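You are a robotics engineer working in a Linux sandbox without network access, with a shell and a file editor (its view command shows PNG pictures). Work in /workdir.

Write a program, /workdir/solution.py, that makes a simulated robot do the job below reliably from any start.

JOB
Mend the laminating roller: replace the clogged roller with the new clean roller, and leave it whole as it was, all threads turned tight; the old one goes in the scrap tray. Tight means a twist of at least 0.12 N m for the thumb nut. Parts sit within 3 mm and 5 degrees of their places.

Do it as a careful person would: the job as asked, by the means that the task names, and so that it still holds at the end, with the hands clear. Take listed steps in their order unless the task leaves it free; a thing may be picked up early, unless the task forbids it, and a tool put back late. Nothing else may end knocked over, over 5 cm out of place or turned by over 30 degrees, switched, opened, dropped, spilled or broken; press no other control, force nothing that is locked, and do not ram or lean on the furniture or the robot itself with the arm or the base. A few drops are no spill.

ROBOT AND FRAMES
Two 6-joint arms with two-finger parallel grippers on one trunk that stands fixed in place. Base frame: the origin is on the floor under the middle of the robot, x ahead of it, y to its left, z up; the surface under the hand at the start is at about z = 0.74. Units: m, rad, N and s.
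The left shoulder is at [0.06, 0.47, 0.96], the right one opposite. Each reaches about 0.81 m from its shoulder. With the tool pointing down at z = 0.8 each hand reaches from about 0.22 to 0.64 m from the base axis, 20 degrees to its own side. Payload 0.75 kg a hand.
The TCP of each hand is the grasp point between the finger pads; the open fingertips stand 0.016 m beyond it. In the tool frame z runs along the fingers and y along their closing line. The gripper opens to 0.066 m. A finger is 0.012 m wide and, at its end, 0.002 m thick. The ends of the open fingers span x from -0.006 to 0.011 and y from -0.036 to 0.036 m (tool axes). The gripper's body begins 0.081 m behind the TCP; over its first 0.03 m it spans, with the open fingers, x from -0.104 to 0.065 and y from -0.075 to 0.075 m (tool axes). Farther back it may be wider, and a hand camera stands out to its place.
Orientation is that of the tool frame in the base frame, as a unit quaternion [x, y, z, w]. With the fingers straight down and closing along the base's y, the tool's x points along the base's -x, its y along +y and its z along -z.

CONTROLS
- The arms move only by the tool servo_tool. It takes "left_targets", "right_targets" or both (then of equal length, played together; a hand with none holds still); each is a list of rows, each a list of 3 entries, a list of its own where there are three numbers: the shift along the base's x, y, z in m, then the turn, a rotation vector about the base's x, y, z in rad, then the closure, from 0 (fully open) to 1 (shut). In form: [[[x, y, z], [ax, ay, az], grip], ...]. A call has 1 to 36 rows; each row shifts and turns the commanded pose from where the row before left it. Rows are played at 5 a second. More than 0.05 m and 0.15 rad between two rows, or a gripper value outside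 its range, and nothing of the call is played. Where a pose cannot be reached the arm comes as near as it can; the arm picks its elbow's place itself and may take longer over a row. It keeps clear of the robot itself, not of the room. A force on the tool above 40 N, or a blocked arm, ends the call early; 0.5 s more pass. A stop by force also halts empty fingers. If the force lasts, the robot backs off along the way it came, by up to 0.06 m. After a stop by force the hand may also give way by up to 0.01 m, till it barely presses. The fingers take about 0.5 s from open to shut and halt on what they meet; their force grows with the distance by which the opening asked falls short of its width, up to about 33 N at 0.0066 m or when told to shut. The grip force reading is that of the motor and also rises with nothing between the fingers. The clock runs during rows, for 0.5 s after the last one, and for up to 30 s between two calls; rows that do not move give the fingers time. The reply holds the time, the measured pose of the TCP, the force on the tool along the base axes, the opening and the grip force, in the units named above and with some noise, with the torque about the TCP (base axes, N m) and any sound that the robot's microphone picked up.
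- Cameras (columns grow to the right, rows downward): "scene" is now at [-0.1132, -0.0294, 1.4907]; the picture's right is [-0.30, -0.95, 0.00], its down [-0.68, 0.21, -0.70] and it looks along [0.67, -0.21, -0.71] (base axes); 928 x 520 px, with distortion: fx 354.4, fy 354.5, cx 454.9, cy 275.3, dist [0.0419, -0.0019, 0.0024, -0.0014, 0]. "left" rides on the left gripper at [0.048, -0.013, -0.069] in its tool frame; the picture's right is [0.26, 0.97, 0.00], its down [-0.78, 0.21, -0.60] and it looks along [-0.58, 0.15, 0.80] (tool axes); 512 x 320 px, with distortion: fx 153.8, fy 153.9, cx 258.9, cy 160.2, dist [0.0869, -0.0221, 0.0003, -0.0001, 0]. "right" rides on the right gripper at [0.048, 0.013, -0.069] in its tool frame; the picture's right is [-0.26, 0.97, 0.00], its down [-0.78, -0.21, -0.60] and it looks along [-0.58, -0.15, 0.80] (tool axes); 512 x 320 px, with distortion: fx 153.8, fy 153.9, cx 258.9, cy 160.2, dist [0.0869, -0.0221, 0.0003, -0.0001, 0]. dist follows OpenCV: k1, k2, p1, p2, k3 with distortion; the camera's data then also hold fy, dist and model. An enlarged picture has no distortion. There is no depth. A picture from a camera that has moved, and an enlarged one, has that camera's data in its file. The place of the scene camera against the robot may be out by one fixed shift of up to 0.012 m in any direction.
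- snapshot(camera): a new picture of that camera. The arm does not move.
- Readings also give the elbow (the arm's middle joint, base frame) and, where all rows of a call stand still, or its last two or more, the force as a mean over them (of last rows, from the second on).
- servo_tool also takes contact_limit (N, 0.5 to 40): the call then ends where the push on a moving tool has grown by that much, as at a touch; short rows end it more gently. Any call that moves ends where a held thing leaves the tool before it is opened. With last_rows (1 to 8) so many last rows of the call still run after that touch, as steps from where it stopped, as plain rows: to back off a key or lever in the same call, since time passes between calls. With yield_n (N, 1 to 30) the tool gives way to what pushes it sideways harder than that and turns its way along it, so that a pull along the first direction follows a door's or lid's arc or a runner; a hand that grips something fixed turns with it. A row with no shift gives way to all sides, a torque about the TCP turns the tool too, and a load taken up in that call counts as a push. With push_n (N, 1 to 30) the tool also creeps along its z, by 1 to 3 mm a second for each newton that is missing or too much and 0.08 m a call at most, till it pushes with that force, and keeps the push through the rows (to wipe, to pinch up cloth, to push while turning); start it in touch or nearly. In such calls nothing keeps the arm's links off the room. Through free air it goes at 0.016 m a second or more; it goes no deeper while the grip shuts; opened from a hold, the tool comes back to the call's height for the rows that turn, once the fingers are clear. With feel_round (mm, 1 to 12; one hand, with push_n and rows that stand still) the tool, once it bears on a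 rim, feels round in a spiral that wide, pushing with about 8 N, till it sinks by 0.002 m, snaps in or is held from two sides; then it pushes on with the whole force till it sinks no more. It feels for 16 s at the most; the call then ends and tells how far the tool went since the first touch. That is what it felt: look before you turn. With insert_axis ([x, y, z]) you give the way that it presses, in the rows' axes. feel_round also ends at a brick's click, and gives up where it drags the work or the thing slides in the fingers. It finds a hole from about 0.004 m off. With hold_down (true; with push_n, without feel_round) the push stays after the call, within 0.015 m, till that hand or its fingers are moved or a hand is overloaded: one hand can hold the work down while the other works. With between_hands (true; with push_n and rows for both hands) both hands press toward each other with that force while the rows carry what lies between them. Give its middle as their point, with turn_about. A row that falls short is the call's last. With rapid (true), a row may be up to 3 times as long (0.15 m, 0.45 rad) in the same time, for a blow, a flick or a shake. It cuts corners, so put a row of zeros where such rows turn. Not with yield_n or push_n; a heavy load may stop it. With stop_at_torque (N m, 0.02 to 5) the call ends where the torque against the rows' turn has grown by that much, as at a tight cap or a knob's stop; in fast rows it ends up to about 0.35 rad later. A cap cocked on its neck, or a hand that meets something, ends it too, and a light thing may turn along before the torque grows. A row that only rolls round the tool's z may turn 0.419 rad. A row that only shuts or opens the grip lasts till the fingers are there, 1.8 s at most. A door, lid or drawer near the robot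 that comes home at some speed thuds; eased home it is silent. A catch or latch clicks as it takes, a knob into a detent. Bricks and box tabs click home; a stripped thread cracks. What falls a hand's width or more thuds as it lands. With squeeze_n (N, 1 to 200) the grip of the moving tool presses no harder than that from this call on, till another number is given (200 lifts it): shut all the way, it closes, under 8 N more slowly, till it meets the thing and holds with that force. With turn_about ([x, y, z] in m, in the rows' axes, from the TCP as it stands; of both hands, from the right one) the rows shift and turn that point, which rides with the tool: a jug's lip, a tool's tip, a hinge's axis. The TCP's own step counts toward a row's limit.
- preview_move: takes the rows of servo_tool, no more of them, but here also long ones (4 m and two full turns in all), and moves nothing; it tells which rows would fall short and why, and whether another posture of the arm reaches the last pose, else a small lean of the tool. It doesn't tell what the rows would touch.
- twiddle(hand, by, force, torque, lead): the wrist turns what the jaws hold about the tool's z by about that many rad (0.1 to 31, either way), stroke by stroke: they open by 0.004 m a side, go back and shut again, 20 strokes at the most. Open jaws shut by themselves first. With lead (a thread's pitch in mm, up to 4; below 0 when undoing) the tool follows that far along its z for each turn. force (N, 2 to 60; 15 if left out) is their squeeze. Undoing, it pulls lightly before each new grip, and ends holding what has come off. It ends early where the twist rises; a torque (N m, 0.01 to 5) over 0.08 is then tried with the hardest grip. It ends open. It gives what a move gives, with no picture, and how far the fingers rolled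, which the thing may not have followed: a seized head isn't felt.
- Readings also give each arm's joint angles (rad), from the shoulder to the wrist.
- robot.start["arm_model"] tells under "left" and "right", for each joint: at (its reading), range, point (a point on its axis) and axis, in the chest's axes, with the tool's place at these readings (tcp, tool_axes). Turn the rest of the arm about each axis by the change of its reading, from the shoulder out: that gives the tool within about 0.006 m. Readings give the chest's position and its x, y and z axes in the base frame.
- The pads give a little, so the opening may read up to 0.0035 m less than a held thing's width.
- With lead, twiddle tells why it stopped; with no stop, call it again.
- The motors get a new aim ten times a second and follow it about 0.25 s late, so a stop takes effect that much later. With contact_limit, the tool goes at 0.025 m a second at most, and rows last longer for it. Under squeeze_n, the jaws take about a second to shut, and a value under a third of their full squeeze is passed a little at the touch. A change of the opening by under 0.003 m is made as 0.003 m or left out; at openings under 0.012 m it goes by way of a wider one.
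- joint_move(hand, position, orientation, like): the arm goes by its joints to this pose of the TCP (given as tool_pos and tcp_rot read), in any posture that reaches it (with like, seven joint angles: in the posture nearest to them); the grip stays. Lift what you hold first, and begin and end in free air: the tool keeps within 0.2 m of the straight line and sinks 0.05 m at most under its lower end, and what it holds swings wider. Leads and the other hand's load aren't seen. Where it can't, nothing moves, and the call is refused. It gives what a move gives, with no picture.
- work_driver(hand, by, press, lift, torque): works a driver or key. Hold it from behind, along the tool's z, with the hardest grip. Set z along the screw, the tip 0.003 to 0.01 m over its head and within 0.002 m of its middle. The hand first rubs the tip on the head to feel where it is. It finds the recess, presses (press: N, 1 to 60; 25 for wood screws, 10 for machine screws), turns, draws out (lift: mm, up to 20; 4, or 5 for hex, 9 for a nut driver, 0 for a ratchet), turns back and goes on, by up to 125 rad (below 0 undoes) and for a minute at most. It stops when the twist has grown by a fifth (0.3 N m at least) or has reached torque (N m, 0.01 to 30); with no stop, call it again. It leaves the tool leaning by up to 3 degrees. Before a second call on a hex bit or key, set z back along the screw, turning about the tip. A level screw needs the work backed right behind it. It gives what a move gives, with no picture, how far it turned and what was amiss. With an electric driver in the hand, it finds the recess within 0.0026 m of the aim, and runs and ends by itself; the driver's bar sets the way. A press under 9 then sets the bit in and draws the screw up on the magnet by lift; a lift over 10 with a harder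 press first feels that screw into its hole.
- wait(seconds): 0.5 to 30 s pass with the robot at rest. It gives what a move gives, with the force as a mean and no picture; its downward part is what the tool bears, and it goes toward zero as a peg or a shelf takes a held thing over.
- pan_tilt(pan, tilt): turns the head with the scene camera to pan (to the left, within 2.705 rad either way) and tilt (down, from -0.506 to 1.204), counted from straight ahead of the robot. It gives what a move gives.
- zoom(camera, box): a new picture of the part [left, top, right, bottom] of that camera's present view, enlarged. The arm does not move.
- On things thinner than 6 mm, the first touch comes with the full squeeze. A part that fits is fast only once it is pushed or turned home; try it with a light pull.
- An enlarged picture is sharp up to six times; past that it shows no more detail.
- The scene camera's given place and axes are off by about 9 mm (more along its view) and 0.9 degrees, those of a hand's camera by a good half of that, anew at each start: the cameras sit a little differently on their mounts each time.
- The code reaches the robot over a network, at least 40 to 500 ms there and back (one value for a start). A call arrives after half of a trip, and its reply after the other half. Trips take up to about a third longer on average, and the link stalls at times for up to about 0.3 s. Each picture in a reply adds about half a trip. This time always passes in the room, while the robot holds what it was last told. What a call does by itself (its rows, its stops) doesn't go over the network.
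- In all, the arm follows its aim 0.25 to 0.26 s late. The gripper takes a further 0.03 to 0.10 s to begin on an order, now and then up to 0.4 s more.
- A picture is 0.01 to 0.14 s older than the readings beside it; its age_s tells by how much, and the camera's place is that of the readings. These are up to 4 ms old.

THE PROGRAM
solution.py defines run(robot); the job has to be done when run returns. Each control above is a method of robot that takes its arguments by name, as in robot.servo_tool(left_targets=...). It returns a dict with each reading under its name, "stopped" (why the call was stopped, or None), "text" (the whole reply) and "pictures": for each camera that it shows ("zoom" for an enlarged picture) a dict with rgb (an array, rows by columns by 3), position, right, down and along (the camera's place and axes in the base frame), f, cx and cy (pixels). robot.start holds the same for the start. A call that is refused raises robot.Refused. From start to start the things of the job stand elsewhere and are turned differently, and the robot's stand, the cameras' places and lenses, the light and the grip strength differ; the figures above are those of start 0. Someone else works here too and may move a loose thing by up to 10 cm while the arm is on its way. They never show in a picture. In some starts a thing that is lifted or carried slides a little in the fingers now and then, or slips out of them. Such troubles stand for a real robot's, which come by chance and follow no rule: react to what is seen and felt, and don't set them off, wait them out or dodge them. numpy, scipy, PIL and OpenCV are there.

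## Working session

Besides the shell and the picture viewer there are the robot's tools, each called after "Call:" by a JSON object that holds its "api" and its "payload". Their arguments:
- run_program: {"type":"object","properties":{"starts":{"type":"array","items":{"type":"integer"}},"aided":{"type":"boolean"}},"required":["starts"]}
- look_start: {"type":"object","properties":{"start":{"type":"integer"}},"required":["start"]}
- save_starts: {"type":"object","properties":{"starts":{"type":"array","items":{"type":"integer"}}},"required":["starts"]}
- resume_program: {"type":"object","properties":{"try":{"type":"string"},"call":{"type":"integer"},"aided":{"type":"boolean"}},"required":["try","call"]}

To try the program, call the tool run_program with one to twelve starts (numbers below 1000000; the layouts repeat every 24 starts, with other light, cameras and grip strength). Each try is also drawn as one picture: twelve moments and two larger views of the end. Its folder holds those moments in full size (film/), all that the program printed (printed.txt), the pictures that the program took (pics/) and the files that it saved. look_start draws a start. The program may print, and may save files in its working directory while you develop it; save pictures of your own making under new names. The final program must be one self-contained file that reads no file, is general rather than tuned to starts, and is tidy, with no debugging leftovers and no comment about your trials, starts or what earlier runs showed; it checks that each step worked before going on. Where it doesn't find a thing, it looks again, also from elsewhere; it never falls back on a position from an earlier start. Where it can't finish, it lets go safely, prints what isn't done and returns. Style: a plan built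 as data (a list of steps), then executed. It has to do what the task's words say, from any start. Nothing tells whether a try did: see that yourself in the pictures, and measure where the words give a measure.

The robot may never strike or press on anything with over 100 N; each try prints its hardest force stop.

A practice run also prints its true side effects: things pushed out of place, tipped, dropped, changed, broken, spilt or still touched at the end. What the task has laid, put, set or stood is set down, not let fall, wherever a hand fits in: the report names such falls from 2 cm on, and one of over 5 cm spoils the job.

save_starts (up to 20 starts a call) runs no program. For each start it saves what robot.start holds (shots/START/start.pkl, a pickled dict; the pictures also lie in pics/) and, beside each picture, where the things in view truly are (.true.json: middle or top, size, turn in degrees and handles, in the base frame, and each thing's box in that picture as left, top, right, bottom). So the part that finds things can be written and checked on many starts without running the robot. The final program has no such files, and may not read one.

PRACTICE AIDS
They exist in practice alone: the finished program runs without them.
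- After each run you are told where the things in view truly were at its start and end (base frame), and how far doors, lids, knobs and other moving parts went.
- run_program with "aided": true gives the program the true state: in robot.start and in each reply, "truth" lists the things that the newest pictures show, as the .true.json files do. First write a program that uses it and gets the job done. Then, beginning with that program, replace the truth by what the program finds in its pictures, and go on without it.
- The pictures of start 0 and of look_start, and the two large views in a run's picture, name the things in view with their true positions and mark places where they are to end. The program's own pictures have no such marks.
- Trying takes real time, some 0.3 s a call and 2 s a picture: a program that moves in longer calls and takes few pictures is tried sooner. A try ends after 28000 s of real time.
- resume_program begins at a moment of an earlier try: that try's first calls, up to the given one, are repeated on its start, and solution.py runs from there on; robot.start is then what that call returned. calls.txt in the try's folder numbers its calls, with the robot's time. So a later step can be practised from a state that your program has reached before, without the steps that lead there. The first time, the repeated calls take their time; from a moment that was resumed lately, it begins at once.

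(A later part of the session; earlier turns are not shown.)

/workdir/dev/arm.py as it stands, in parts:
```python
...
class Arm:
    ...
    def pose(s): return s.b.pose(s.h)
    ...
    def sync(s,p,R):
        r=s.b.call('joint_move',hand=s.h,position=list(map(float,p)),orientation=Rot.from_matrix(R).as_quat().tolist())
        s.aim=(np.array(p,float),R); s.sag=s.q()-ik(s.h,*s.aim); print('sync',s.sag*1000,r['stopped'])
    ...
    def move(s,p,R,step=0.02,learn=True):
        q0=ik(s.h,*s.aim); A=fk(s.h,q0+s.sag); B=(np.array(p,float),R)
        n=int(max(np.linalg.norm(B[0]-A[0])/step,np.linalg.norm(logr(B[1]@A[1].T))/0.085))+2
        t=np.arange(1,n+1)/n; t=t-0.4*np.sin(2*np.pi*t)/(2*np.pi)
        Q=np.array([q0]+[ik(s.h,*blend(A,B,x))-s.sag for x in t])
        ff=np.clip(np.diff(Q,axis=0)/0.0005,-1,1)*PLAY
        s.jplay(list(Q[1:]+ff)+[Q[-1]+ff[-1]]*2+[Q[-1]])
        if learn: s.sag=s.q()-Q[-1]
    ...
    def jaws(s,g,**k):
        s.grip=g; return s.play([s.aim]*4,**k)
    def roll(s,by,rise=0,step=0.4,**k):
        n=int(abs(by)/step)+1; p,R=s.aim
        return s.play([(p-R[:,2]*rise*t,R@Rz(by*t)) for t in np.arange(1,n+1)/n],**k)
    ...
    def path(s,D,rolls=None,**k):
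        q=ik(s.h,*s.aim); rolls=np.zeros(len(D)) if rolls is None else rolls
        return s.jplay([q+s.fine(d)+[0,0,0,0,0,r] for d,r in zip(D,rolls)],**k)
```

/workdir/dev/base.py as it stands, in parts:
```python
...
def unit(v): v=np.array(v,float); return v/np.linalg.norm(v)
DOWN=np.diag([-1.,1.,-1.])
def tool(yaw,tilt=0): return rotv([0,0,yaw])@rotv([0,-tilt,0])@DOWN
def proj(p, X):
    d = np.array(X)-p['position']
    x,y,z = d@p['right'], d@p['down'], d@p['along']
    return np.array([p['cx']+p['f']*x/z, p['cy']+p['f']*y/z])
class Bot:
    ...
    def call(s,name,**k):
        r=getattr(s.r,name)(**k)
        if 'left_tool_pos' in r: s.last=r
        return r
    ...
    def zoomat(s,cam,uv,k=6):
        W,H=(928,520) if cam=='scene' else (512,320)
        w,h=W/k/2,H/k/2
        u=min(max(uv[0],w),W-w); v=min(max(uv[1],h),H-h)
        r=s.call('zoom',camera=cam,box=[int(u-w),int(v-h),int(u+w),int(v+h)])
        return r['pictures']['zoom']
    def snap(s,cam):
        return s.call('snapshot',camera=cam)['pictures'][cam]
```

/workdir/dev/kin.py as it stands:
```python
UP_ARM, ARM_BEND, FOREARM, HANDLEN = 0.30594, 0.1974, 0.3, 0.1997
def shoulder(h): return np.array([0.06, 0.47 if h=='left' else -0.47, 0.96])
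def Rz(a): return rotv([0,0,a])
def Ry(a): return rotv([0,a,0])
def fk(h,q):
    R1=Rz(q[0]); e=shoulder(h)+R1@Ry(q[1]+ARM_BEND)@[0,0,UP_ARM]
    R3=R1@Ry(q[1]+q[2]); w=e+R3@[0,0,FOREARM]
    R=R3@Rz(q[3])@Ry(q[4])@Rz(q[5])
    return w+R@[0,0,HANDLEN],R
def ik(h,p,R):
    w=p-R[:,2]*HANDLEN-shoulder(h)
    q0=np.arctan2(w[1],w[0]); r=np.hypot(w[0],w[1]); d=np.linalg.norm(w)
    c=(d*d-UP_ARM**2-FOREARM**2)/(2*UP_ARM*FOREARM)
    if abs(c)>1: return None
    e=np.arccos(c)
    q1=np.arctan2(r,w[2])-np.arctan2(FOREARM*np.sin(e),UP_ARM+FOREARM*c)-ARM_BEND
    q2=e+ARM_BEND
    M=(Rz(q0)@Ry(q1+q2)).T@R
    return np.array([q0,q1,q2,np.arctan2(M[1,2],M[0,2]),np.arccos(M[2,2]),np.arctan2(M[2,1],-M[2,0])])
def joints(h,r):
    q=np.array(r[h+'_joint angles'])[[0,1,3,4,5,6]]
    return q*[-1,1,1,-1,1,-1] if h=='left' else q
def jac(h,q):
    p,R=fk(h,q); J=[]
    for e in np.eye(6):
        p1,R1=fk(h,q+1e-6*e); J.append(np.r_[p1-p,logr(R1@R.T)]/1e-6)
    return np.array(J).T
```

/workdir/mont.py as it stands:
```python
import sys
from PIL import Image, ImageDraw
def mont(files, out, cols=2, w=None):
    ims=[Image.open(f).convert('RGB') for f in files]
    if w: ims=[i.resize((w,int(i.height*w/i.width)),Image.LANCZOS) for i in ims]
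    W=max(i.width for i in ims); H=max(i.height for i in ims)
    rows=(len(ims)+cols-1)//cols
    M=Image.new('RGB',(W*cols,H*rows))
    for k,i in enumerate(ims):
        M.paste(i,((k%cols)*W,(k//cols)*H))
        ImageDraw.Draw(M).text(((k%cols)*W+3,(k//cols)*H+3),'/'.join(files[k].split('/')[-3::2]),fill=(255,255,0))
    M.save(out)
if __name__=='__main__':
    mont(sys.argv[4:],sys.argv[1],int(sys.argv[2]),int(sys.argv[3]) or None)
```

Call:
{"api": "run_program", "payload": {"starts": [24,25,26,27,28,29,30,31,32,33,34,35], "aided": true}}

```text
start 24: the program ran to its end; ended at 6 s after 5 calls; force stops 0; side effects: none; picture: runs/023_start24/film.png
truly, at the start (base frame, m): clean roller middle [0.496, -0.131, 0.777], turned 160.0 degrees; thumb nut middle [0.425, -0.13, 0.853], turned -90.0 degrees; clogged roller middle [0.425, -0.13, 0.807], turned -90.0 degrees; scrap top [0.35, -0.01, 0.744], turned -90.0 degrees; scrap tray middle [0.35, -0.01, 0.756], turned -90.0 degrees; roller stand middle [0.515, -0.01, 0.755], turned -90.0 degrees; silicone cup middle [0.305, -0.59, 0.77], turned -90.0 degrees; gasket middle [0.465, -0.555, 0.749], turned -90.0 degrees; roller leaflet middle [0.677, -0.176, 0.873], turned -84.0 degrees
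truly, at the end (base frame, m): clean roller middle [0.496, -0.131, 0.777], turned 160.0 degrees; thumb nut middle [0.425, -0.13, 0.853], turned -90.0 degrees; clogged roller middle [0.425, -0.13, 0.807], turned -90.0 degrees; scrap top [0.35, -0.01, 0.744], turned -90.0 degrees; rag middle [0.569, 0.499, 0.963], its own corners [[0.403, 0.668, 0.964], [0.401, 0.345, 0.963], [0.724, 0.336, 0.964], [0.726, 0.66, 0.963]], 100% lying open; top tool chest drawer middle [0.469, 0.55, 0.872], slid to 0.0 (shut 0.0, open 0.375); silicone cup middle [0.305, -0.59, 0.77], turned -90.0 degrees; second tool chest drawer middle [0.469, 0.55, 0.779], slid to 0.0 (shut 0.0, open 0.375); gasket middle [0.465, -0.555, 0.749], turned -90.0 degrees; vacuum gauge middle [0.303, -0.735, 0.776], turned -90.0 degrees
truly, parts that move: top tool chest drawer slides from 0 (shut) to 375 (open) mm: 0 at the start, 0 to 0 on the way, 0 at the end; second tool chest drawer slides from 0 (shut) to 375 (open) mm: 0 at the start, 0 to 0 on the way, 0 at the end
[[0.3464, 0.0677, 1.0071], [0.3927, -0.3939, 1.1021]]
3.2133407259447617

start 25: the program ran to its end; ended at 5 s after 5 calls; force stops 0; side effects: none; picture: runs/023_start25/film.png
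truly, at the start (base frame, m): clean roller middle [0.544, 0.011, 0.777], turned 169.0 degrees; thumb nut middle [0.425, -0.03, 0.853], turned -90.0 degrees; clogged roller middle [0.425, -0.03, 0.807], turned -90.0 degrees; scrap top [0.35, 0.09, 0.744], turned -90.0 degrees; scrap tray middle [0.35, 0.09, 0.756], turned -90.0 degrees; roller stand middle [0.515, 0.09, 0.755], turned -90.0 degrees
truly, at the end (base frame, m): clean roller middle [0.544, 0.011, 0.777], turned 169.0 degrees; thumb nut middle [0.425, -0.03, 0.853], turned -90.0 degrees; clogged roller middle [0.425, -0.03, 0.807], turned -90.0 degrees; scrap top [0.35, 0.09, 0.744], turned -90.0 degrees; rag middle [0.569, 0.599, 0.963], its own corners [[0.403, 0.768, 0.964], [0.401, 0.445, 0.963], [0.724, 0.436, 0.964], [0.726, 0.76, 0.963]], 100% lying open; top tool chest drawer middle [0.469, 0.65, 0.872], slid to 0.0 (shut 0.0, open 0.375); silicone cup middle [0.305, -0.49, 0.77], turned -90.0 degrees; vacuum gauge middle [0.303, -0.635, 0.776], turned -90.0 degrees; gasket middle [0.465, -0.455, 0.749], turned -90.0 degrees; second tool chest drawer middle [0.469, 0.65, 0.779], slid to 0.0 (shut 0.0, open 0.375); vacuum pot middle [0.46, -0.66, 0.782], turned -90.0 degrees
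truly, parts that move: top tool chest drawer slides from 0 (shut) to 375 (open) mm: 0 at the start, 0 to 0 on the way, 0 at the end; second tool chest drawer slides from 0 (shut) to 375 (open) mm: 0 at the start, 0 to 0 on the way, 0 at the end
[[0.274, 0.0938, 1.0637], [0.3152, -0.1604, 1.0921]]
3.0794706333259136

start 26: the program ran to its end; ended at 6 s after 5 calls; force stops 0; side effects: none; picture: runs/023_start26/film.png
truly, at the start (base frame, m): clean roller middle [0.485, 0.033, 0.777], turned 119.0 degrees; thumb nut middle [0.425, 0.07, 0.853], turned -90.0 degrees; clogged roller middle [0.425, 0.07, 0.807], turned -90.0 degrees; scrap top [0.336, 0.059, 0.744], turned -82.0 degrees; roller stand middle [0.515, 0.19, 0.755], turned -90.0 degrees; scrap tray middle [0.336, 0.059, 0.756], turned -82.0 degrees; silicone cup middle [0.305, -0.39, 0.77], turned -90.0 degrees; gasket middle [0.465, -0.355, 0.749], turned -90.0 degrees; roller leaflet middle [0.686, 0.032, 0.873], turned -89.0 degrees; vacuum gauge middle [0.303, -0.535, 0.776], turned -90.0 degrees
truly, at the end (base frame, m): clean roller middle [0.485, 0.033, 0.777], turned 119.0 degrees; thumb nut middle [0.425, 0.07, 0.853], turned -90.0 degrees; clogged roller middle [0.425, 0.07, 0.807], turned -90.0 degrees; scrap top [0.336, 0.059, 0.744], turned -82.0 degrees; vacuum gauge middle [0.303, -0.535, 0.776], turned -90.0 degrees; silicone cup middle [0.305, -0.39, 0.77], turned -90.0 degrees; rag middle [0.569, 0.699, 0.963], its own corners [[0.404, 0.868, 0.964], [0.401, 0.545, 0.963], [0.724, 0.536, 0.964], [0.727, 0.86, 0.963]], 100% lying open; vacuum pot middle [0.46, -0.56, 0.782], turned -90.0 degrees; top tool chest drawer middle [0.469, 0.75, 0.872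], slid to 0.0 (shut 0.0, open 0.375); fittings board middle [0.303, -0.62, 0.749], turned -90.0 degrees; gasket middle [0.465, -0.355, 0.749], turned -90.0 degrees
truly, parts that move: top tool chest drawer slides from 0 (shut) to 375 (open) mm: 0 at the start, 0 to 0 on the way, 0 at the end
[[0.4124, 0.2728, 1.0095], [0.3243, -0.1385, 1.0096]]
2.4547589658850604

start 27: the program ran to its end; ended at 6 s after 5 calls; force stops 0; side effects: none; picture: runs/023_start27/film.png
truly, at the start (base frame, m): clean roller middle [0.493, 0.113, 0.777], turned 11.0 degrees; thumb nut middle [0.425, 0.07, 0.853], turned -90.0 degrees; clogged roller middle [0.425, 0.07, 0.807], turned -90.0 degrees; scrap top [0.328, 0.09, 0.744], turned 96.0 degrees; scrap tray middle [0.328, 0.09, 0.756], turned 96.0 degrees; silicone cup middle [0.305, -0.39, 0.77], turned -90.0 degrees; gasket middle [0.465, -0.355, 0.749], turned -90.0 degrees; roller stand middle [0.515, 0.19, 0.755], turned -90.0 degrees
truly, at the end (base frame, m): clean roller middle [0.493, 0.113, 0.777], turned 11.0 degrees; thumb nut middle [0.425, 0.07, 0.853], turned -90.0 degrees; clogged roller middle [0.425, 0.07, 0.807], turned -90.0 degrees; scrap top [0.328, 0.09, 0.744], turned 96.0 degrees; vacuum gauge middle [0.303, -0.535, 0.776], turned -90.0 degrees; silicone cup middle [0.305, -0.39, 0.77], turned -90.0 degrees; rag middle [0.569, 0.699, 0.963], its own corners [[0.403, 0.868, 0.964], [0.401, 0.545, 0.963], [0.724, 0.536, 0.964], [0.726, 0.86, 0.963]], 100% lying open; vacuum pot middle [0.46, -0.56, 0.782], turned -90.0 degrees; top tool chest drawer middle [0.469, 0.75, 0.872], slid to 0.0 (shut 0.0, open 0.375); fittings board middle [0.303, -0.62, 0.749], turned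 -90.0 degrees; gasket middle [0.465, -0.355, 0.749], turned -90.0 degrees
truly, parts that move: top tool chest drawer slides from 0 (shut) to 375 (open) mm: 0 at the start, 0 to 0 on the way, 0 at the end
[[0.2862, 0.2093, 1.124], [0.3338, -0.1144, 1.0467]]
3.0759330061827033

start 28: the program ran to its end; ended at 5 s after 5 calls; force stops 0; side effects: none; picture: runs/023_start28/film.png
truly, at the start (base frame, m): clean roller middle [0.381, 0.141, 0.777], turned -83.0 degrees; thumb nut middle [0.425, 0.07, 0.853], turned -90.0 degrees; clogged roller middle [0.425, 0.07, 0.807], turned -90.0 degrees; scrap top [0.546, 0.077, 0.744], turned -175.0 degrees; roller stand middle [0.515, 0.19, 0.755], turned -90.0 degrees; scrap tray middle [0.546, 0.077, 0.756], turned -175.0 degrees; silicone cup middle [0.305, -0.39, 0.77], turned -90.0 degrees; gasket middle [0.465, -0.355, 0.749], turned -90.0 degrees; roller leaflet middle [0.729, 0.04, 0.873], turned -90.0 degrees
truly, at the end (base frame, m): clean roller middle [0.381, 0.141, 0.777], turned -83.0 degrees; thumb nut middle [0.425, 0.07, 0.853], turned -90.0 degrees; clogged roller middle [0.425, 0.07, 0.807], turned -90.0 degrees; scrap top [0.546, 0.077, 0.744], turned -175.0 degrees; vacuum gauge middle [0.303, -0.535, 0.776], turned -90.0 degrees; silicone cup middle [0.305, -0.39, 0.77], turned -90.0 degrees; rag middle [0.569, 0.699, 0.963], its own corners [[0.403, 0.868, 0.964], [0.401, 0.545, 0.963], [0.724, 0.536, 0.964], [0.726, 0.86, 0.963]], 100% lying open; vacuum pot middle [0.46, -0.56, 0.782], turned -90.0 degrees; top tool chest drawer middle [0.469, 0.75, 0.872], slid to 0.0 (shut 0.0, open 0.375); fittings board middle [0.303, -0.62, 0.749], turned -90.0 degrees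; gasket middle [0.465, -0.355, 0.749], turned -90.0 degrees
truly, parts that move: top tool chest drawer slides from 0 (shut) to 375 (open) mm: 0 at the start, 0 to 0 on the way, 0 at the end
[[0.3743, 0.2442, 1.0674], [0.3456, -0.0667, 1.0082]]
2.965028219088319

start 29: the program ran to its end; ended at 6 s after 5 calls; force stops 0; side effects: none; picture: runs/023_start29/film.png
truly, at the start (base frame, m): clean roller middle [0.539, 0.0, 0.777], turned 158.0 degrees; thumb nut middle [0.425, -0.03, 0.853], turned -90.0 degrees; clogged roller middle [0.425, -0.03, 0.807], turned -90.0 degrees; scrap top [0.35, 0.09, 0.744], turned -90.0 degrees; scrap tray middle [0.35, 0.09, 0.756], turned -90.0 degrees; roller stand middle [0.515, 0.09, 0.755], turned -90.0 degrees
truly, at the end (base frame, m): clean roller middle [0.539, 0.0, 0.777], turned 158.0 degrees; thumb nut middle [0.425, -0.03, 0.853], turned -90.0 degrees; clogged roller middle [0.425, -0.03, 0.807], turned -90.0 degrees; scrap top [0.35, 0.09, 0.744], turned -90.0 degrees; rag middle [0.569, 0.599, 0.963], its own corners [[0.403, 0.768, 0.964], [0.401, 0.445, 0.963], [0.724, 0.436, 0.964], [0.726, 0.76, 0.963]], 100% lying open; top tool chest drawer middle [0.469, 0.65, 0.872], slid to 0.0 (shut 0.0, open 0.375); silicone cup middle [0.305, -0.49, 0.77], turned -90.0 degrees; vacuum gauge middle [0.303, -0.635, 0.776], turned -90.0 degrees; gasket middle [0.465, -0.455, 0.749], turned -90.0 degrees; second tool chest drawer middle [0.469, 0.65, 0.779], slid to 0.0 (shut 0.0, open 0.375); vacuum pot middle [0.46, -0.66, 0.782], turned -90.0 degrees; fittings board middle [0.303, -0.72, 0.749], turned -90.0 degrees
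truly, parts that move: top tool chest drawer slides from 0 (shut) to 375 (open) mm: 0 at the start, 0 to 0 on the way, 0 at the end; second tool chest drawer slides from 0 (shut) to 375 (open) mm: 0 at the start, 0 to 0 on the way, 0 at the end
[[0.3401, 0.0961, 1.0086], [0.3079, -0.1748, 1.106]]
3.2036304855357933

start 30: the program ran to its end; ended at 7 s after 5 calls; force stops 0; side effects: none; picture: runs/023_start30/film.png
truly, at the start (base frame, m): clean roller middle [0.399, -0.073, 0.777], turned -34.0 degrees; thumb nut middle [0.475, -0.08, 0.853], turned -90.0 degrees; clogged roller middle [0.475, -0.08, 0.807], turned -90.0 degrees; scrap top [0.4, 0.04, 0.744], turned -90.0 degrees; scrap tray middle [0.4, 0.04, 0.756], turned -90.0 degrees; roller stand middle [0.565, 0.04, 0.755], turned -90.0 degrees; silicone cup middle [0.355, -0.54, 0.77], turned -90.0 degrees; gasket middle [0.515, -0.505, 0.749], turned -90.0 degrees
truly, at the end (base frame, m): clean roller middle [0.399, -0.073, 0.777], turned -34.0 degrees; thumb nut middle [0.475, -0.08, 0.853], turned -90.0 degrees; clogged roller middle [0.475, -0.08, 0.807], turned -90.0 degrees; scrap top [0.4, 0.04, 0.744], turned -90.0 degrees; top tool chest drawer middle [0.519, 0.6, 0.872], slid to 0.0 (shut 0.0, open 0.375); rag middle [0.619, 0.549, 0.963], its own corners [[0.454, 0.718, 0.964], [0.451, 0.395, 0.963], [0.774, 0.386, 0.964], [0.777, 0.71, 0.963]], 100% lying open; silicone cup middle [0.355, -0.54, 0.77], turned -90.0 degrees; vacuum gauge middle [0.353, -0.685, 0.776], turned -90.0 degrees; second tool chest drawer middle [0.519, 0.6, 0.779], slid to 0.0 (shut 0.0, open 0.375); gasket middle [0.515, -0.505, 0.749], turned -90.0 degrees
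truly, parts that move: top tool chest drawer slides from 0 (shut) to 375 (open) mm: 0 at the start, 0 to 0 on the way, 0 at the end; second tool chest drawer slides from 0 (shut) to 375 (open) mm: 0 at the start, 0 to 0 on the way, 0 at the end
[[0.3466, 0.069, 1.0079], [0.3553, -0.2192, 1.0102]]
3.2831877997178442

start 31: the program ran to its end; ended at 5 s after 5 calls; force stops 0; side effects: none; picture: runs/023_start31/film.png
truly, at the start (base frame, m): clean roller middle [0.48, -0.146, 0.777], turned 166.0 degrees; thumb nut middle [0.425, -0.13, 0.853], turned -90.0 degrees; clogged roller middle [0.425, -0.13, 0.807], turned -90.0 degrees; scrap top [0.35, -0.01, 0.744], turned -90.0 degrees; scrap tray middle [0.35, -0.01, 0.756], turned -90.0 degrees; roller stand middle [0.515, -0.01, 0.755], turned -90.0 degrees; gasket middle [0.465, -0.555, 0.749], turned -90.0 degrees; silicone cup middle [0.305, -0.59, 0.77], turned -90.0 degrees; roller leaflet middle [0.693, -0.203, 0.873], turned -84.0 degrees; vacuum gauge middle [0.303, -0.735, 0.776], turned -90.0 degrees
truly, at the end (base frame, m): clean roller middle [0.48, -0.146, 0.777], turned 166.0 degrees; thumb nut middle [0.425, -0.13, 0.853], turned -90.0 degrees; clogged roller middle [0.425, -0.13, 0.807], turned -90.0 degrees; scrap top [0.35, -0.01, 0.744], turned -90.0 degrees; rag middle [0.569, 0.499, 0.963], its own corners [[0.404, 0.668, 0.964], [0.401, 0.345, 0.963], [0.724, 0.336, 0.964], [0.727, 0.66, 0.963]], 100% lying open; top tool chest drawer middle [0.469, 0.55, 0.872], slid to 0.0 (shut 0.0, open 0.375); silicone cup middle [0.305, -0.59, 0.77], turned -90.0 degrees; second tool chest drawer middle [0.469, 0.55, 0.779], slid to 0.0 (shut 0.0, open 0.375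); gasket middle [0.465, -0.555, 0.749], turned -90.0 degrees; vacuum gauge middle [0.303, -0.735, 0.776], turned -90.0 degrees
truly, parts that move: top tool chest drawer slides from 0 (shut) to 375 (open) mm: 0 at the start, 0 to 0 on the way, 0 at the end; second tool chest drawer slides from 0 (shut) to 375 (open) mm: 0 at the start, 0 to 0 on the way, 0 at the end
[[0.3515, 0.0217, 1.0069], [0.4123, -0.3988, 1.0458]]
3.0831086946532555

start 32: the program ran to its end; ended at 5 s after 5 calls; force stops 0; side effects: none; picture: runs/023_start32/film.png
truly, at the start (base frame, m): clean roller middle [0.504, -0.181, 0.777], turned 94.0 degrees; thumb nut middle [0.525, -0.13, 0.853], turned -90.0 degrees; clogged roller middle [0.525, -0.13, 0.807], turned -90.0 degrees; scrap top [0.45, -0.01, 0.744], turned -90.0 degrees; scrap tray middle [0.45, -0.01, 0.756], turned -90.0 degrees; roller stand middle [0.615, -0.01, 0.755], turned -90.0 degrees
truly, at the end (base frame, m): clean roller middle [0.504, -0.181, 0.777], turned 94.0 degrees; thumb nut middle [0.525, -0.13, 0.853], turned -90.0 degrees; clogged roller middle [0.525, -0.13, 0.807], turned -90.0 degrees; scrap top [0.45, -0.01, 0.744], turned -90.0 degrees; top tool chest drawer middle [0.569, 0.55, 0.872], slid to 0.0 (shut 0.0, open 0.375); rag middle [0.669, 0.499, 0.963], its own corners [[0.504, 0.668, 0.964], [0.501, 0.345, 0.963], [0.824, 0.336, 0.964], [0.827, 0.66, 0.963]], 100% lying open; silicone cup middle [0.405, -0.59, 0.77], turned -90.0 degrees; second tool chest drawer middle [0.569, 0.55, 0.779], slid to 0.0 (shut 0.0, open 0.375); vacuum gauge middle [0.403, -0.735, 0.776], turned -90.0 degrees; gasket middle [0.565, -0.555, 0.749], turned -90.0 degrees
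truly, parts that move: top tool chest drawer slides from 0 (shut) to 375 (open) mm: 0 at the start, 0 to 0 on the way, 0 at the end; second tool chest drawer slides from 0 (shut) to 375 (open) mm: 0 at the start, 0 to 0 on the way, 0 at the end
[[0.3508, 0.0322, 1.0069], [0.3032, -0.2893, 1.1252]]
2.4441182156054615

start 33: the program ran to its end; ended at 7 s after 5 calls; force stops 0; side effects: none; picture: runs/023_start33/film.png
truly, at the start (base frame, m): clean roller middle [0.568, 0.041, 0.752], turned 31.0 degrees; thumb nut middle [0.425, -0.03, 0.853], turned -90.0 degrees; clogged roller middle [0.425, -0.03, 0.807], turned -90.0 degrees; scrap top [0.394, 0.074, 0.744], turned -171.0 degrees; scrap tray middle [0.394, 0.074, 0.756], turned -171.0 degrees; roller stand middle [0.525, 0.108, 0.755], turned -67.0 degrees; silicone cup middle [0.305, -0.49, 0.77], turned -90.0 degrees; gasket middle [0.465, -0.455, 0.749], turned -90.0 degrees; roller leaflet middle [0.708, -0.038, 0.873], turned -85.0 degrees
truly, at the end (base frame, m): clean roller middle [0.568, 0.041, 0.752], turned 31.0 degrees; thumb nut middle [0.425, -0.03, 0.853], turned -90.0 degrees; clogged roller middle [0.425, -0.03, 0.807], turned -90.0 degrees; scrap top [0.394, 0.074, 0.744], turned -171.0 degrees; rag middle [0.569, 0.599, 0.963], its own corners [[0.404, 0.768, 0.964], [0.401, 0.445, 0.963], [0.724, 0.436, 0.964], [0.727, 0.76, 0.963]], 100% lying open; top tool chest drawer middle [0.469, 0.65, 0.872], slid to 0.0 (shut 0.0, open 0.375); silicone cup middle [0.305, -0.49, 0.77], turned -90.0 degrees; vacuum gauge middle [0.303, -0.635, 0.776], turned -90.0 degrees; gasket middle [0.465, -0.455, 0.749], turned -90.0 degrees; second tool chest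 drawer middle [0.469, 0.65, 0.779], slid to 0.0 (shut 0.0, open 0.375); vacuum pot middle [0.46, -0.66, 0.782], turned -90.0 degrees
truly, parts that move: top tool chest drawer slides from 0 (shut) to 375 (open) mm: 0 at the start, 0 to 0 on the way, 0 at the end; second tool chest drawer slides from 0 (shut) to 375 (open) mm: 0 at the start, 0 to 0 on the way, 0 at the end
[[0.3195, 0.1514, 1.0097], [0.3229, -0.1436, 1.0094]]
2.974958275089629

start 34: the program ran to its end; ended at 6 s after 5 calls; force stops 0; side effects: none; picture: runs/023_start34/film.png
truly, at the start (base frame, m): clean roller middle [0.514, -0.145, 0.777], turned -137.0 degrees; thumb nut middle [0.425, -0.08, 0.853], turned -90.0 degrees; clogged roller middle [0.425, -0.08, 0.807], turned -90.0 degrees; scrap top [0.35, 0.04, 0.744], turned -90.0 degrees; scrap tray middle [0.35, 0.04, 0.756], turned -90.0 degrees; roller stand middle [0.515, 0.04, 0.755], turned -90.0 degrees; roller leaflet middle [0.696, -0.07, 0.873], turned -89.0 degrees
truly, at the end (base frame, m): clean roller middle [0.514, -0.145, 0.777], turned -137.0 degrees; thumb nut middle [0.425, -0.08, 0.853], turned -90.0 degrees; clogged roller middle [0.425, -0.08, 0.807], turned -90.0 degrees; scrap top [0.35, 0.04, 0.744], turned -90.0 degrees; rag middle [0.569, 0.549, 0.963], its own corners [[0.403, 0.718, 0.964], [0.401, 0.395, 0.963], [0.724, 0.386, 0.964], [0.726, 0.71, 0.963]], 100% lying open; top tool chest drawer middle [0.469, 0.6, 0.872], slid to 0.0 (shut 0.0, open 0.375); silicone cup middle [0.305, -0.54, 0.77], turned -90.0 degrees; second tool chest drawer middle [0.469, 0.6, 0.779], slid to 0.0 (shut 0.0, open 0.375); gasket middle [0.465, -0.505, 0.749], turned -90.0 degrees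; vacuum gauge middle [0.303, -0.685, 0.776], turned -90.0 degrees; vacuum pot middle [0.46, -0.71, 0.782], turned -90.0 degrees
truly, parts that move: top tool chest drawer slides from 0 (shut) to 375 (open) mm: 0 at the start, 0 to 0 on the way, 0 at the end; second tool chest drawer slides from 0 (shut) to 375 (open) mm: 0 at the start, 0 to 0 on the way, 0 at the end
[[0.3447, 0.0762, 1.008], [0.2931, -0.1996, 1.127]]
3.0651073120154524

start 35: the program ran to its end; ended at 7 s after 5 calls; force stops 0; side effects: none; picture: runs/023_start35/film.png
truly, at the start (base frame, m): clean roller middle [0.575, -0.006, 0.777], turned -114.0 degrees; thumb nut middle [0.425, -0.03, 0.853], turned -90.0 degrees; clogged roller middle [0.425, -0.03, 0.807], turned -90.0 degrees; scrap top [0.35, 0.09, 0.744], turned -90.0 degrees; scrap tray middle [0.35, 0.09, 0.756], turned -90.0 degrees; roller stand middle [0.515, 0.09, 0.755], turned -90.0 degrees; silicone cup middle [0.305, -0.49, 0.77], turned -90.0 degrees; gasket middle [0.465, -0.455, 0.749], turned -90.0 degrees
truly, at the end (base frame, m): clean roller middle [0.575, -0.006, 0.777], turned -114.0 degrees; thumb nut middle [0.425, -0.03, 0.853], turned -90.0 degrees; clogged roller middle [0.425, -0.03, 0.807], turned -90.0 degrees; scrap top [0.35, 0.09, 0.744], turned -90.0 degrees; rag middle [0.569, 0.599, 0.963], its own corners [[0.404, 0.768, 0.964], [0.401, 0.445, 0.963], [0.724, 0.436, 0.964], [0.727, 0.76, 0.963]], 100% lying open; top tool chest drawer middle [0.469, 0.65, 0.872], slid to 0.0 (shut 0.0, open 0.375); silicone cup middle [0.305, -0.49, 0.77], turned -90.0 degrees; vacuum gauge middle [0.303, -0.635, 0.776], turned -90.0 degrees; gasket middle [0.465, -0.455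, 0.749], turned -90.0 degrees; second tool chest drawer middle [0.469, 0.65, 0.779], slid to 0.0 (shut 0.0, open 0.375); vacuum pot middle [0.46, -0.66, 0.782], turned -90.0 degrees; fittings board middle [0.303, -0.72, 0.749], turned -90.0 degrees
truly, parts that move: top tool chest drawer slides from 0 (shut) to 375 (open) mm: 0 at the start, 0 to 0 on the way, 0 at the end; second tool chest drawer slides from 0 (shut) to 375 (open) mm: 0 at the start, 0 to 0 on the way, 0 at the end
[[0.2667, 0.1147, 1.0731], [0.3139, -0.1621, 1.0465]]
2.640912274529531
```

```bash
cd /workdir
python3 mont.py /tmp/p.png 3 620 runs/023_start*/pics/*_zoom.png
```

```text
(no output)
```

View /tmp/p.png

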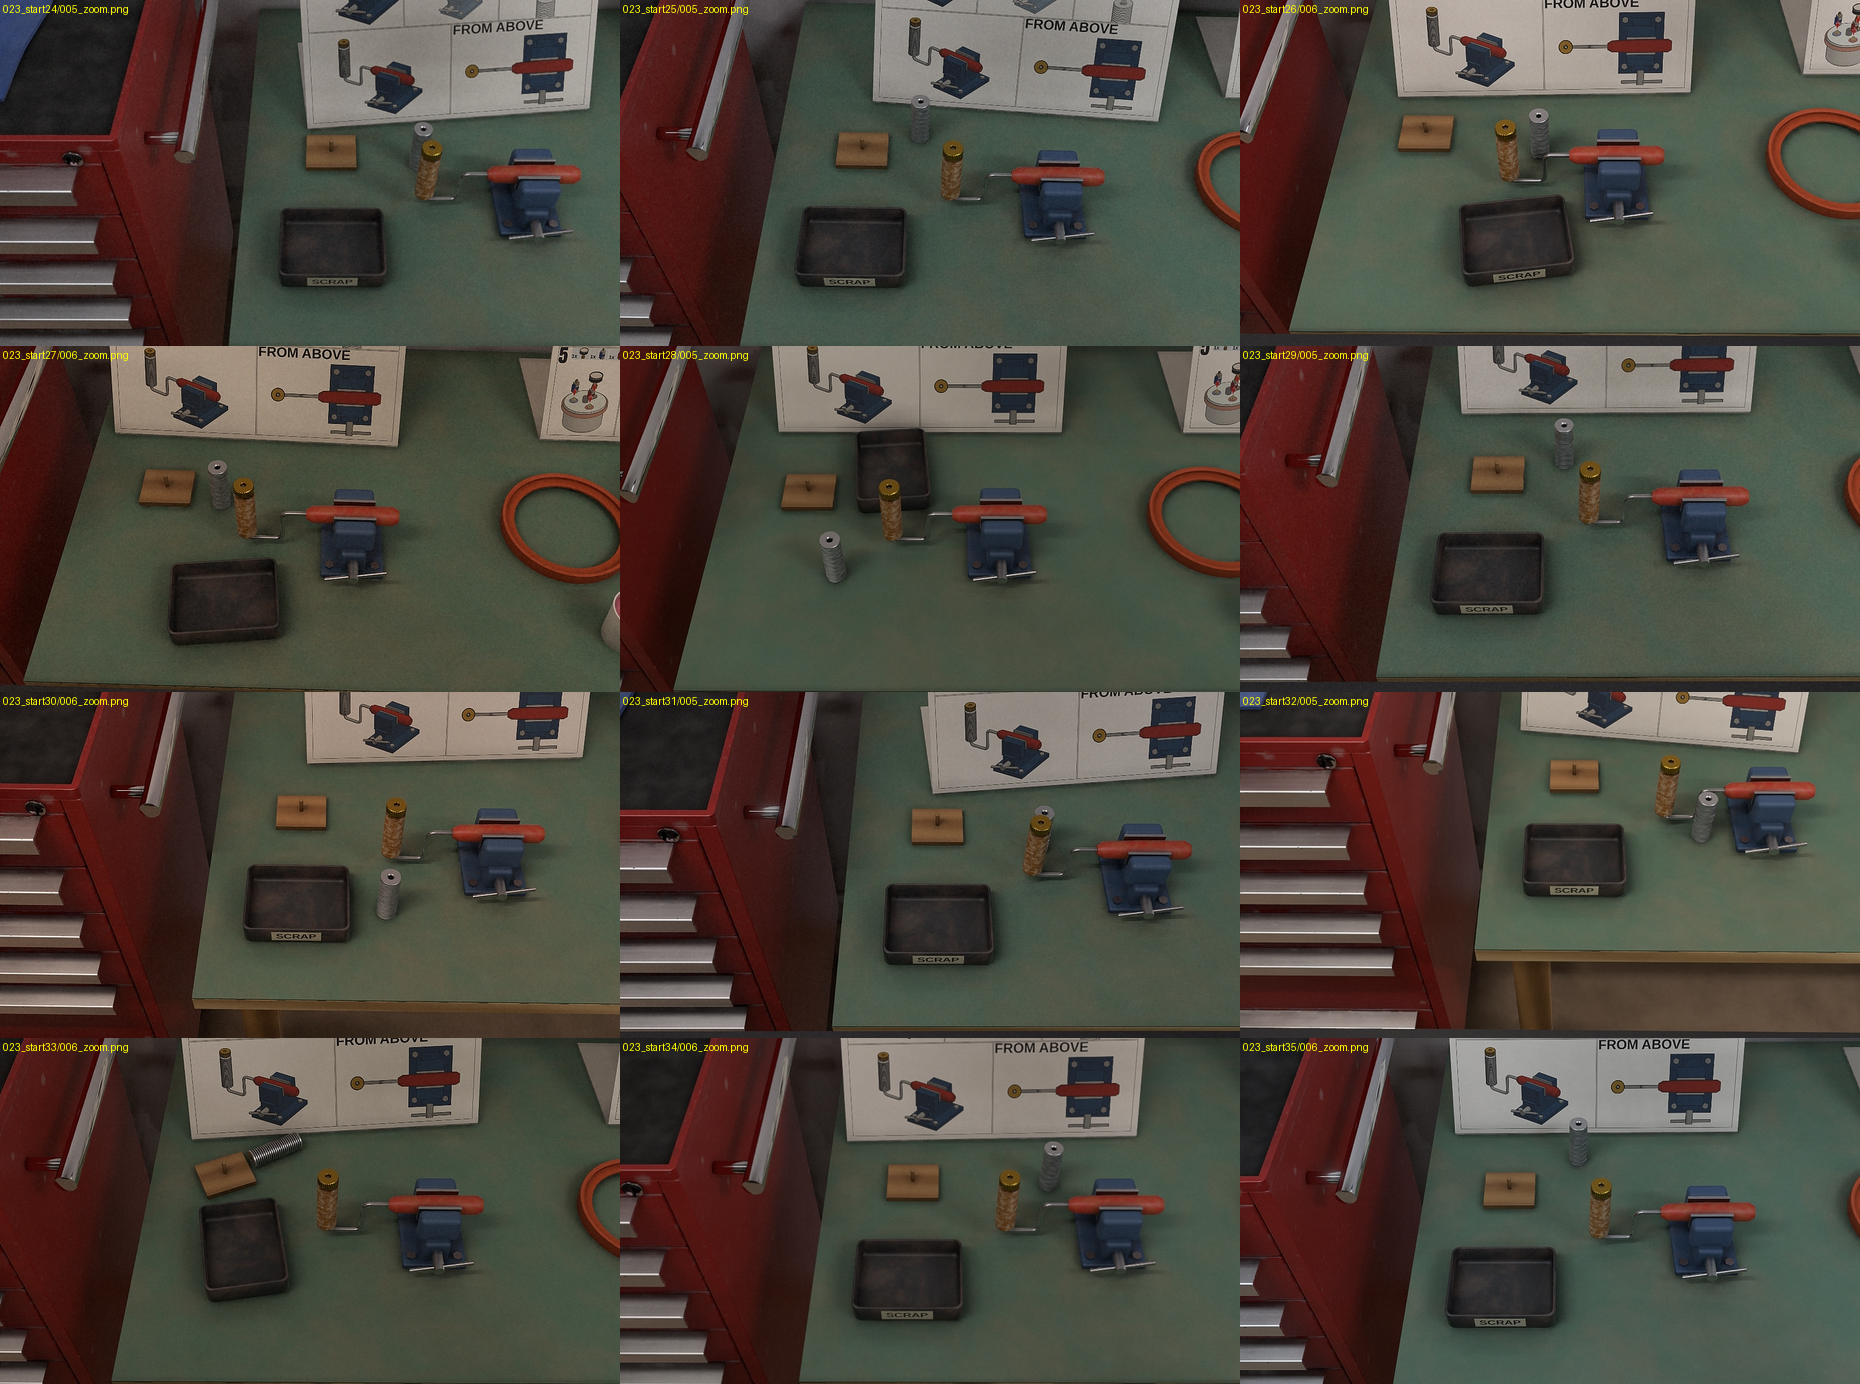

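```bash
cd /workdir
cat > dev/e15.py <<'E'
def run(robot):
    b=Bot(robot); out=[]; h='right'
    b.call('joint_move',hand='left',position=[0.33,0.47,1.12],orientation=Rot.from_matrix(DOWN).as_quat().tolist())
    b.call('pan_tilt',pan=0,tilt=0.88); sc=b.snap('scene'); A=Arm(b,h); A.sync(np.array([0.33,-0.3,1.05]),DOWN)
    P=np.array([0.27,0.06,0.97]); v=unit(P-sc['position']); z=np.array([0,1.,0]); z=unit(z-v*(z@v)); R=np.c_[np.cross(v,z),v,z]
    if R[2,0]>0: R=R@Rz(np.pi)
    A.move(P,R); A.jaws(0.3)
    for a in (0,np.pi/2):
        A.roll(a); out.append((A.pose(),b.zoomat('scene',proj(sc,P-z*0.12),3.5)))
    A.roll(-np.pi/2)
    T=np.array([0.425,-0.16,0.80]); A.move(np.array([0.425,-0.42,0.95]),tool(0.3)); A.jaws(0)
    out.append((None,b.zoomat('scene',proj(sc,T+[0,0.04,0]),6)))
    A.move(np.array([0.425,-0.30,0.87]),tool(1.2,0.6)); out.append((None,b.zoomat(h,(256,160),1)))
    pickle.dump(out,open('log.pkl','wb'))
E
cat dev/base.py dev/kin.py dev/vis.py dev/vis2.py dev/arm.py dev/e15.py > solution.py
```

```text
(no output)
```

Call:
{"api": "run_program", "payload": {"starts": [1]}}

```text
start 1: the program ran to its end; ended at 28 s after 16 calls; force stops 0; side effects: none; picture: runs/024_start1/film.png
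truly, at the start (base frame, m): clean roller middle [0.544, 0.01, 0.777], turned 169.0 degrees; thumb nut middle [0.425, -0.03, 0.853], turned -90.0 degrees; clogged roller middle [0.425, -0.03, 0.807], turned -90.0 degrees; scrap top [0.35, 0.09, 0.744], turned -90.0 degrees; scrap tray middle [0.35, 0.09, 0.756], turned -90.0 degrees; roller stand middle [0.515, 0.09, 0.755], turned -90.0 degrees; roller leaflet middle [0.691, -0.135, 0.873], turned -94.0 degrees; silicone cup middle [0.305, -0.49, 0.77], turned -90.0 degrees; gasket middle [0.465, -0.455, 0.749], turned -90.0 degrees
truly, at the end (base frame, m): clean roller middle [0.544, 0.01, 0.777], turned 169.0 degrees; thumb nut middle [0.425, -0.03, 0.853], turned -90.0 degrees; clogged roller middle [0.425, -0.03, 0.807], turned -90.0 degrees; scrap top [0.35, 0.09, 0.744], turned -90.0 degrees; gasket middle [0.465, -0.455, 0.749], turned -90.0 degrees; silicone cup middle [0.305, -0.49, 0.77], turned -90.0 degrees; roller leaflet middle [0.691, -0.135, 0.873], turned -94.0 degrees; rag middle [0.569, 0.599, 0.963], its own corners [[0.404, 0.768, 0.964], [0.401, 0.445, 0.963], [0.724, 0.436, 0.964], [0.727, 0.76, 0.963]], 100% lying open; top tool chest drawer middle [0.469, 0.65, 0.872], slid to 0.0 (shut 0.0, open 0.375); vacuum gauge middle [0.303, -0.635, 0.776], turned -90.0 degrees; vacuum pot middle [0.46, -0.66, 0.782], turned -90.0 degrees; second tool chest drawer middle [0.469, 0.65, 0.779], slid to 0.0 (shut 0.0, open 0.375); scrap tray middle [0.35, 0.09, 0.756], turned -90.0 degrees; roller stand middle [0.515, 0.09, 0.755], turned -90.0 degrees
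truly, parts that move: top tool chest drawer slides from 0 (shut) to 375 (open) mm: 0 at the start, 0 to 0 on the way, 0 at the end; second tool chest drawer slides from 0 (shut) to 375 (open) mm: 0 at the start, 0 to 0 on the way, 0 at the end
sync [ 3.4148 23.9056 -0.5185  0.6285 -0.0729  7.3747] None
```

```bash
cd /workdir; cat > /tmp/a.py <<'E'
import sys; sys.path.insert(0,'dev'); from base import *
L=pickle.load(open('runs/024_start1/log.pkl','rb')); ims=[]
for k,(pose,pic) in enumerate(L):
    im=(255*(pic['rgb']/255.)**0.6).astype(np.uint8).copy()
    if pose:
        p,R=pose; ax=R[:,k]
        for z in np.arange(-0.26,0.03,0.02):
            for x in np.arange(-0.12,0.121,0.02):
                u=proj(pic,p+R[:,2]*z+ax*x); cv2.circle(im,(int(u[0]),int(u[1])),3 if abs(x)<1e-6 or abs(z)<1e-6 or abs(z+0.1)<1e-6 else 1,(255,255,0) if x>=-1e-6 else (0,255,255),-1)
    else: print(im.shape,pic['f'],pic['cx'],pic['cy'])
    ims.append(cv2.resize(im,(928,518)))
cv2.imwrite('/tmp/p.png',np.vstack([np.hstack(ims[:2]),np.hstack(ims[2:])])[:,:,::-1])
E
python3 /tmp/a.py
```

```text
(518, 928, 3) 2663.8 101.4 201.3
(320, 512, 3) 154.7 261.4 160.8
```

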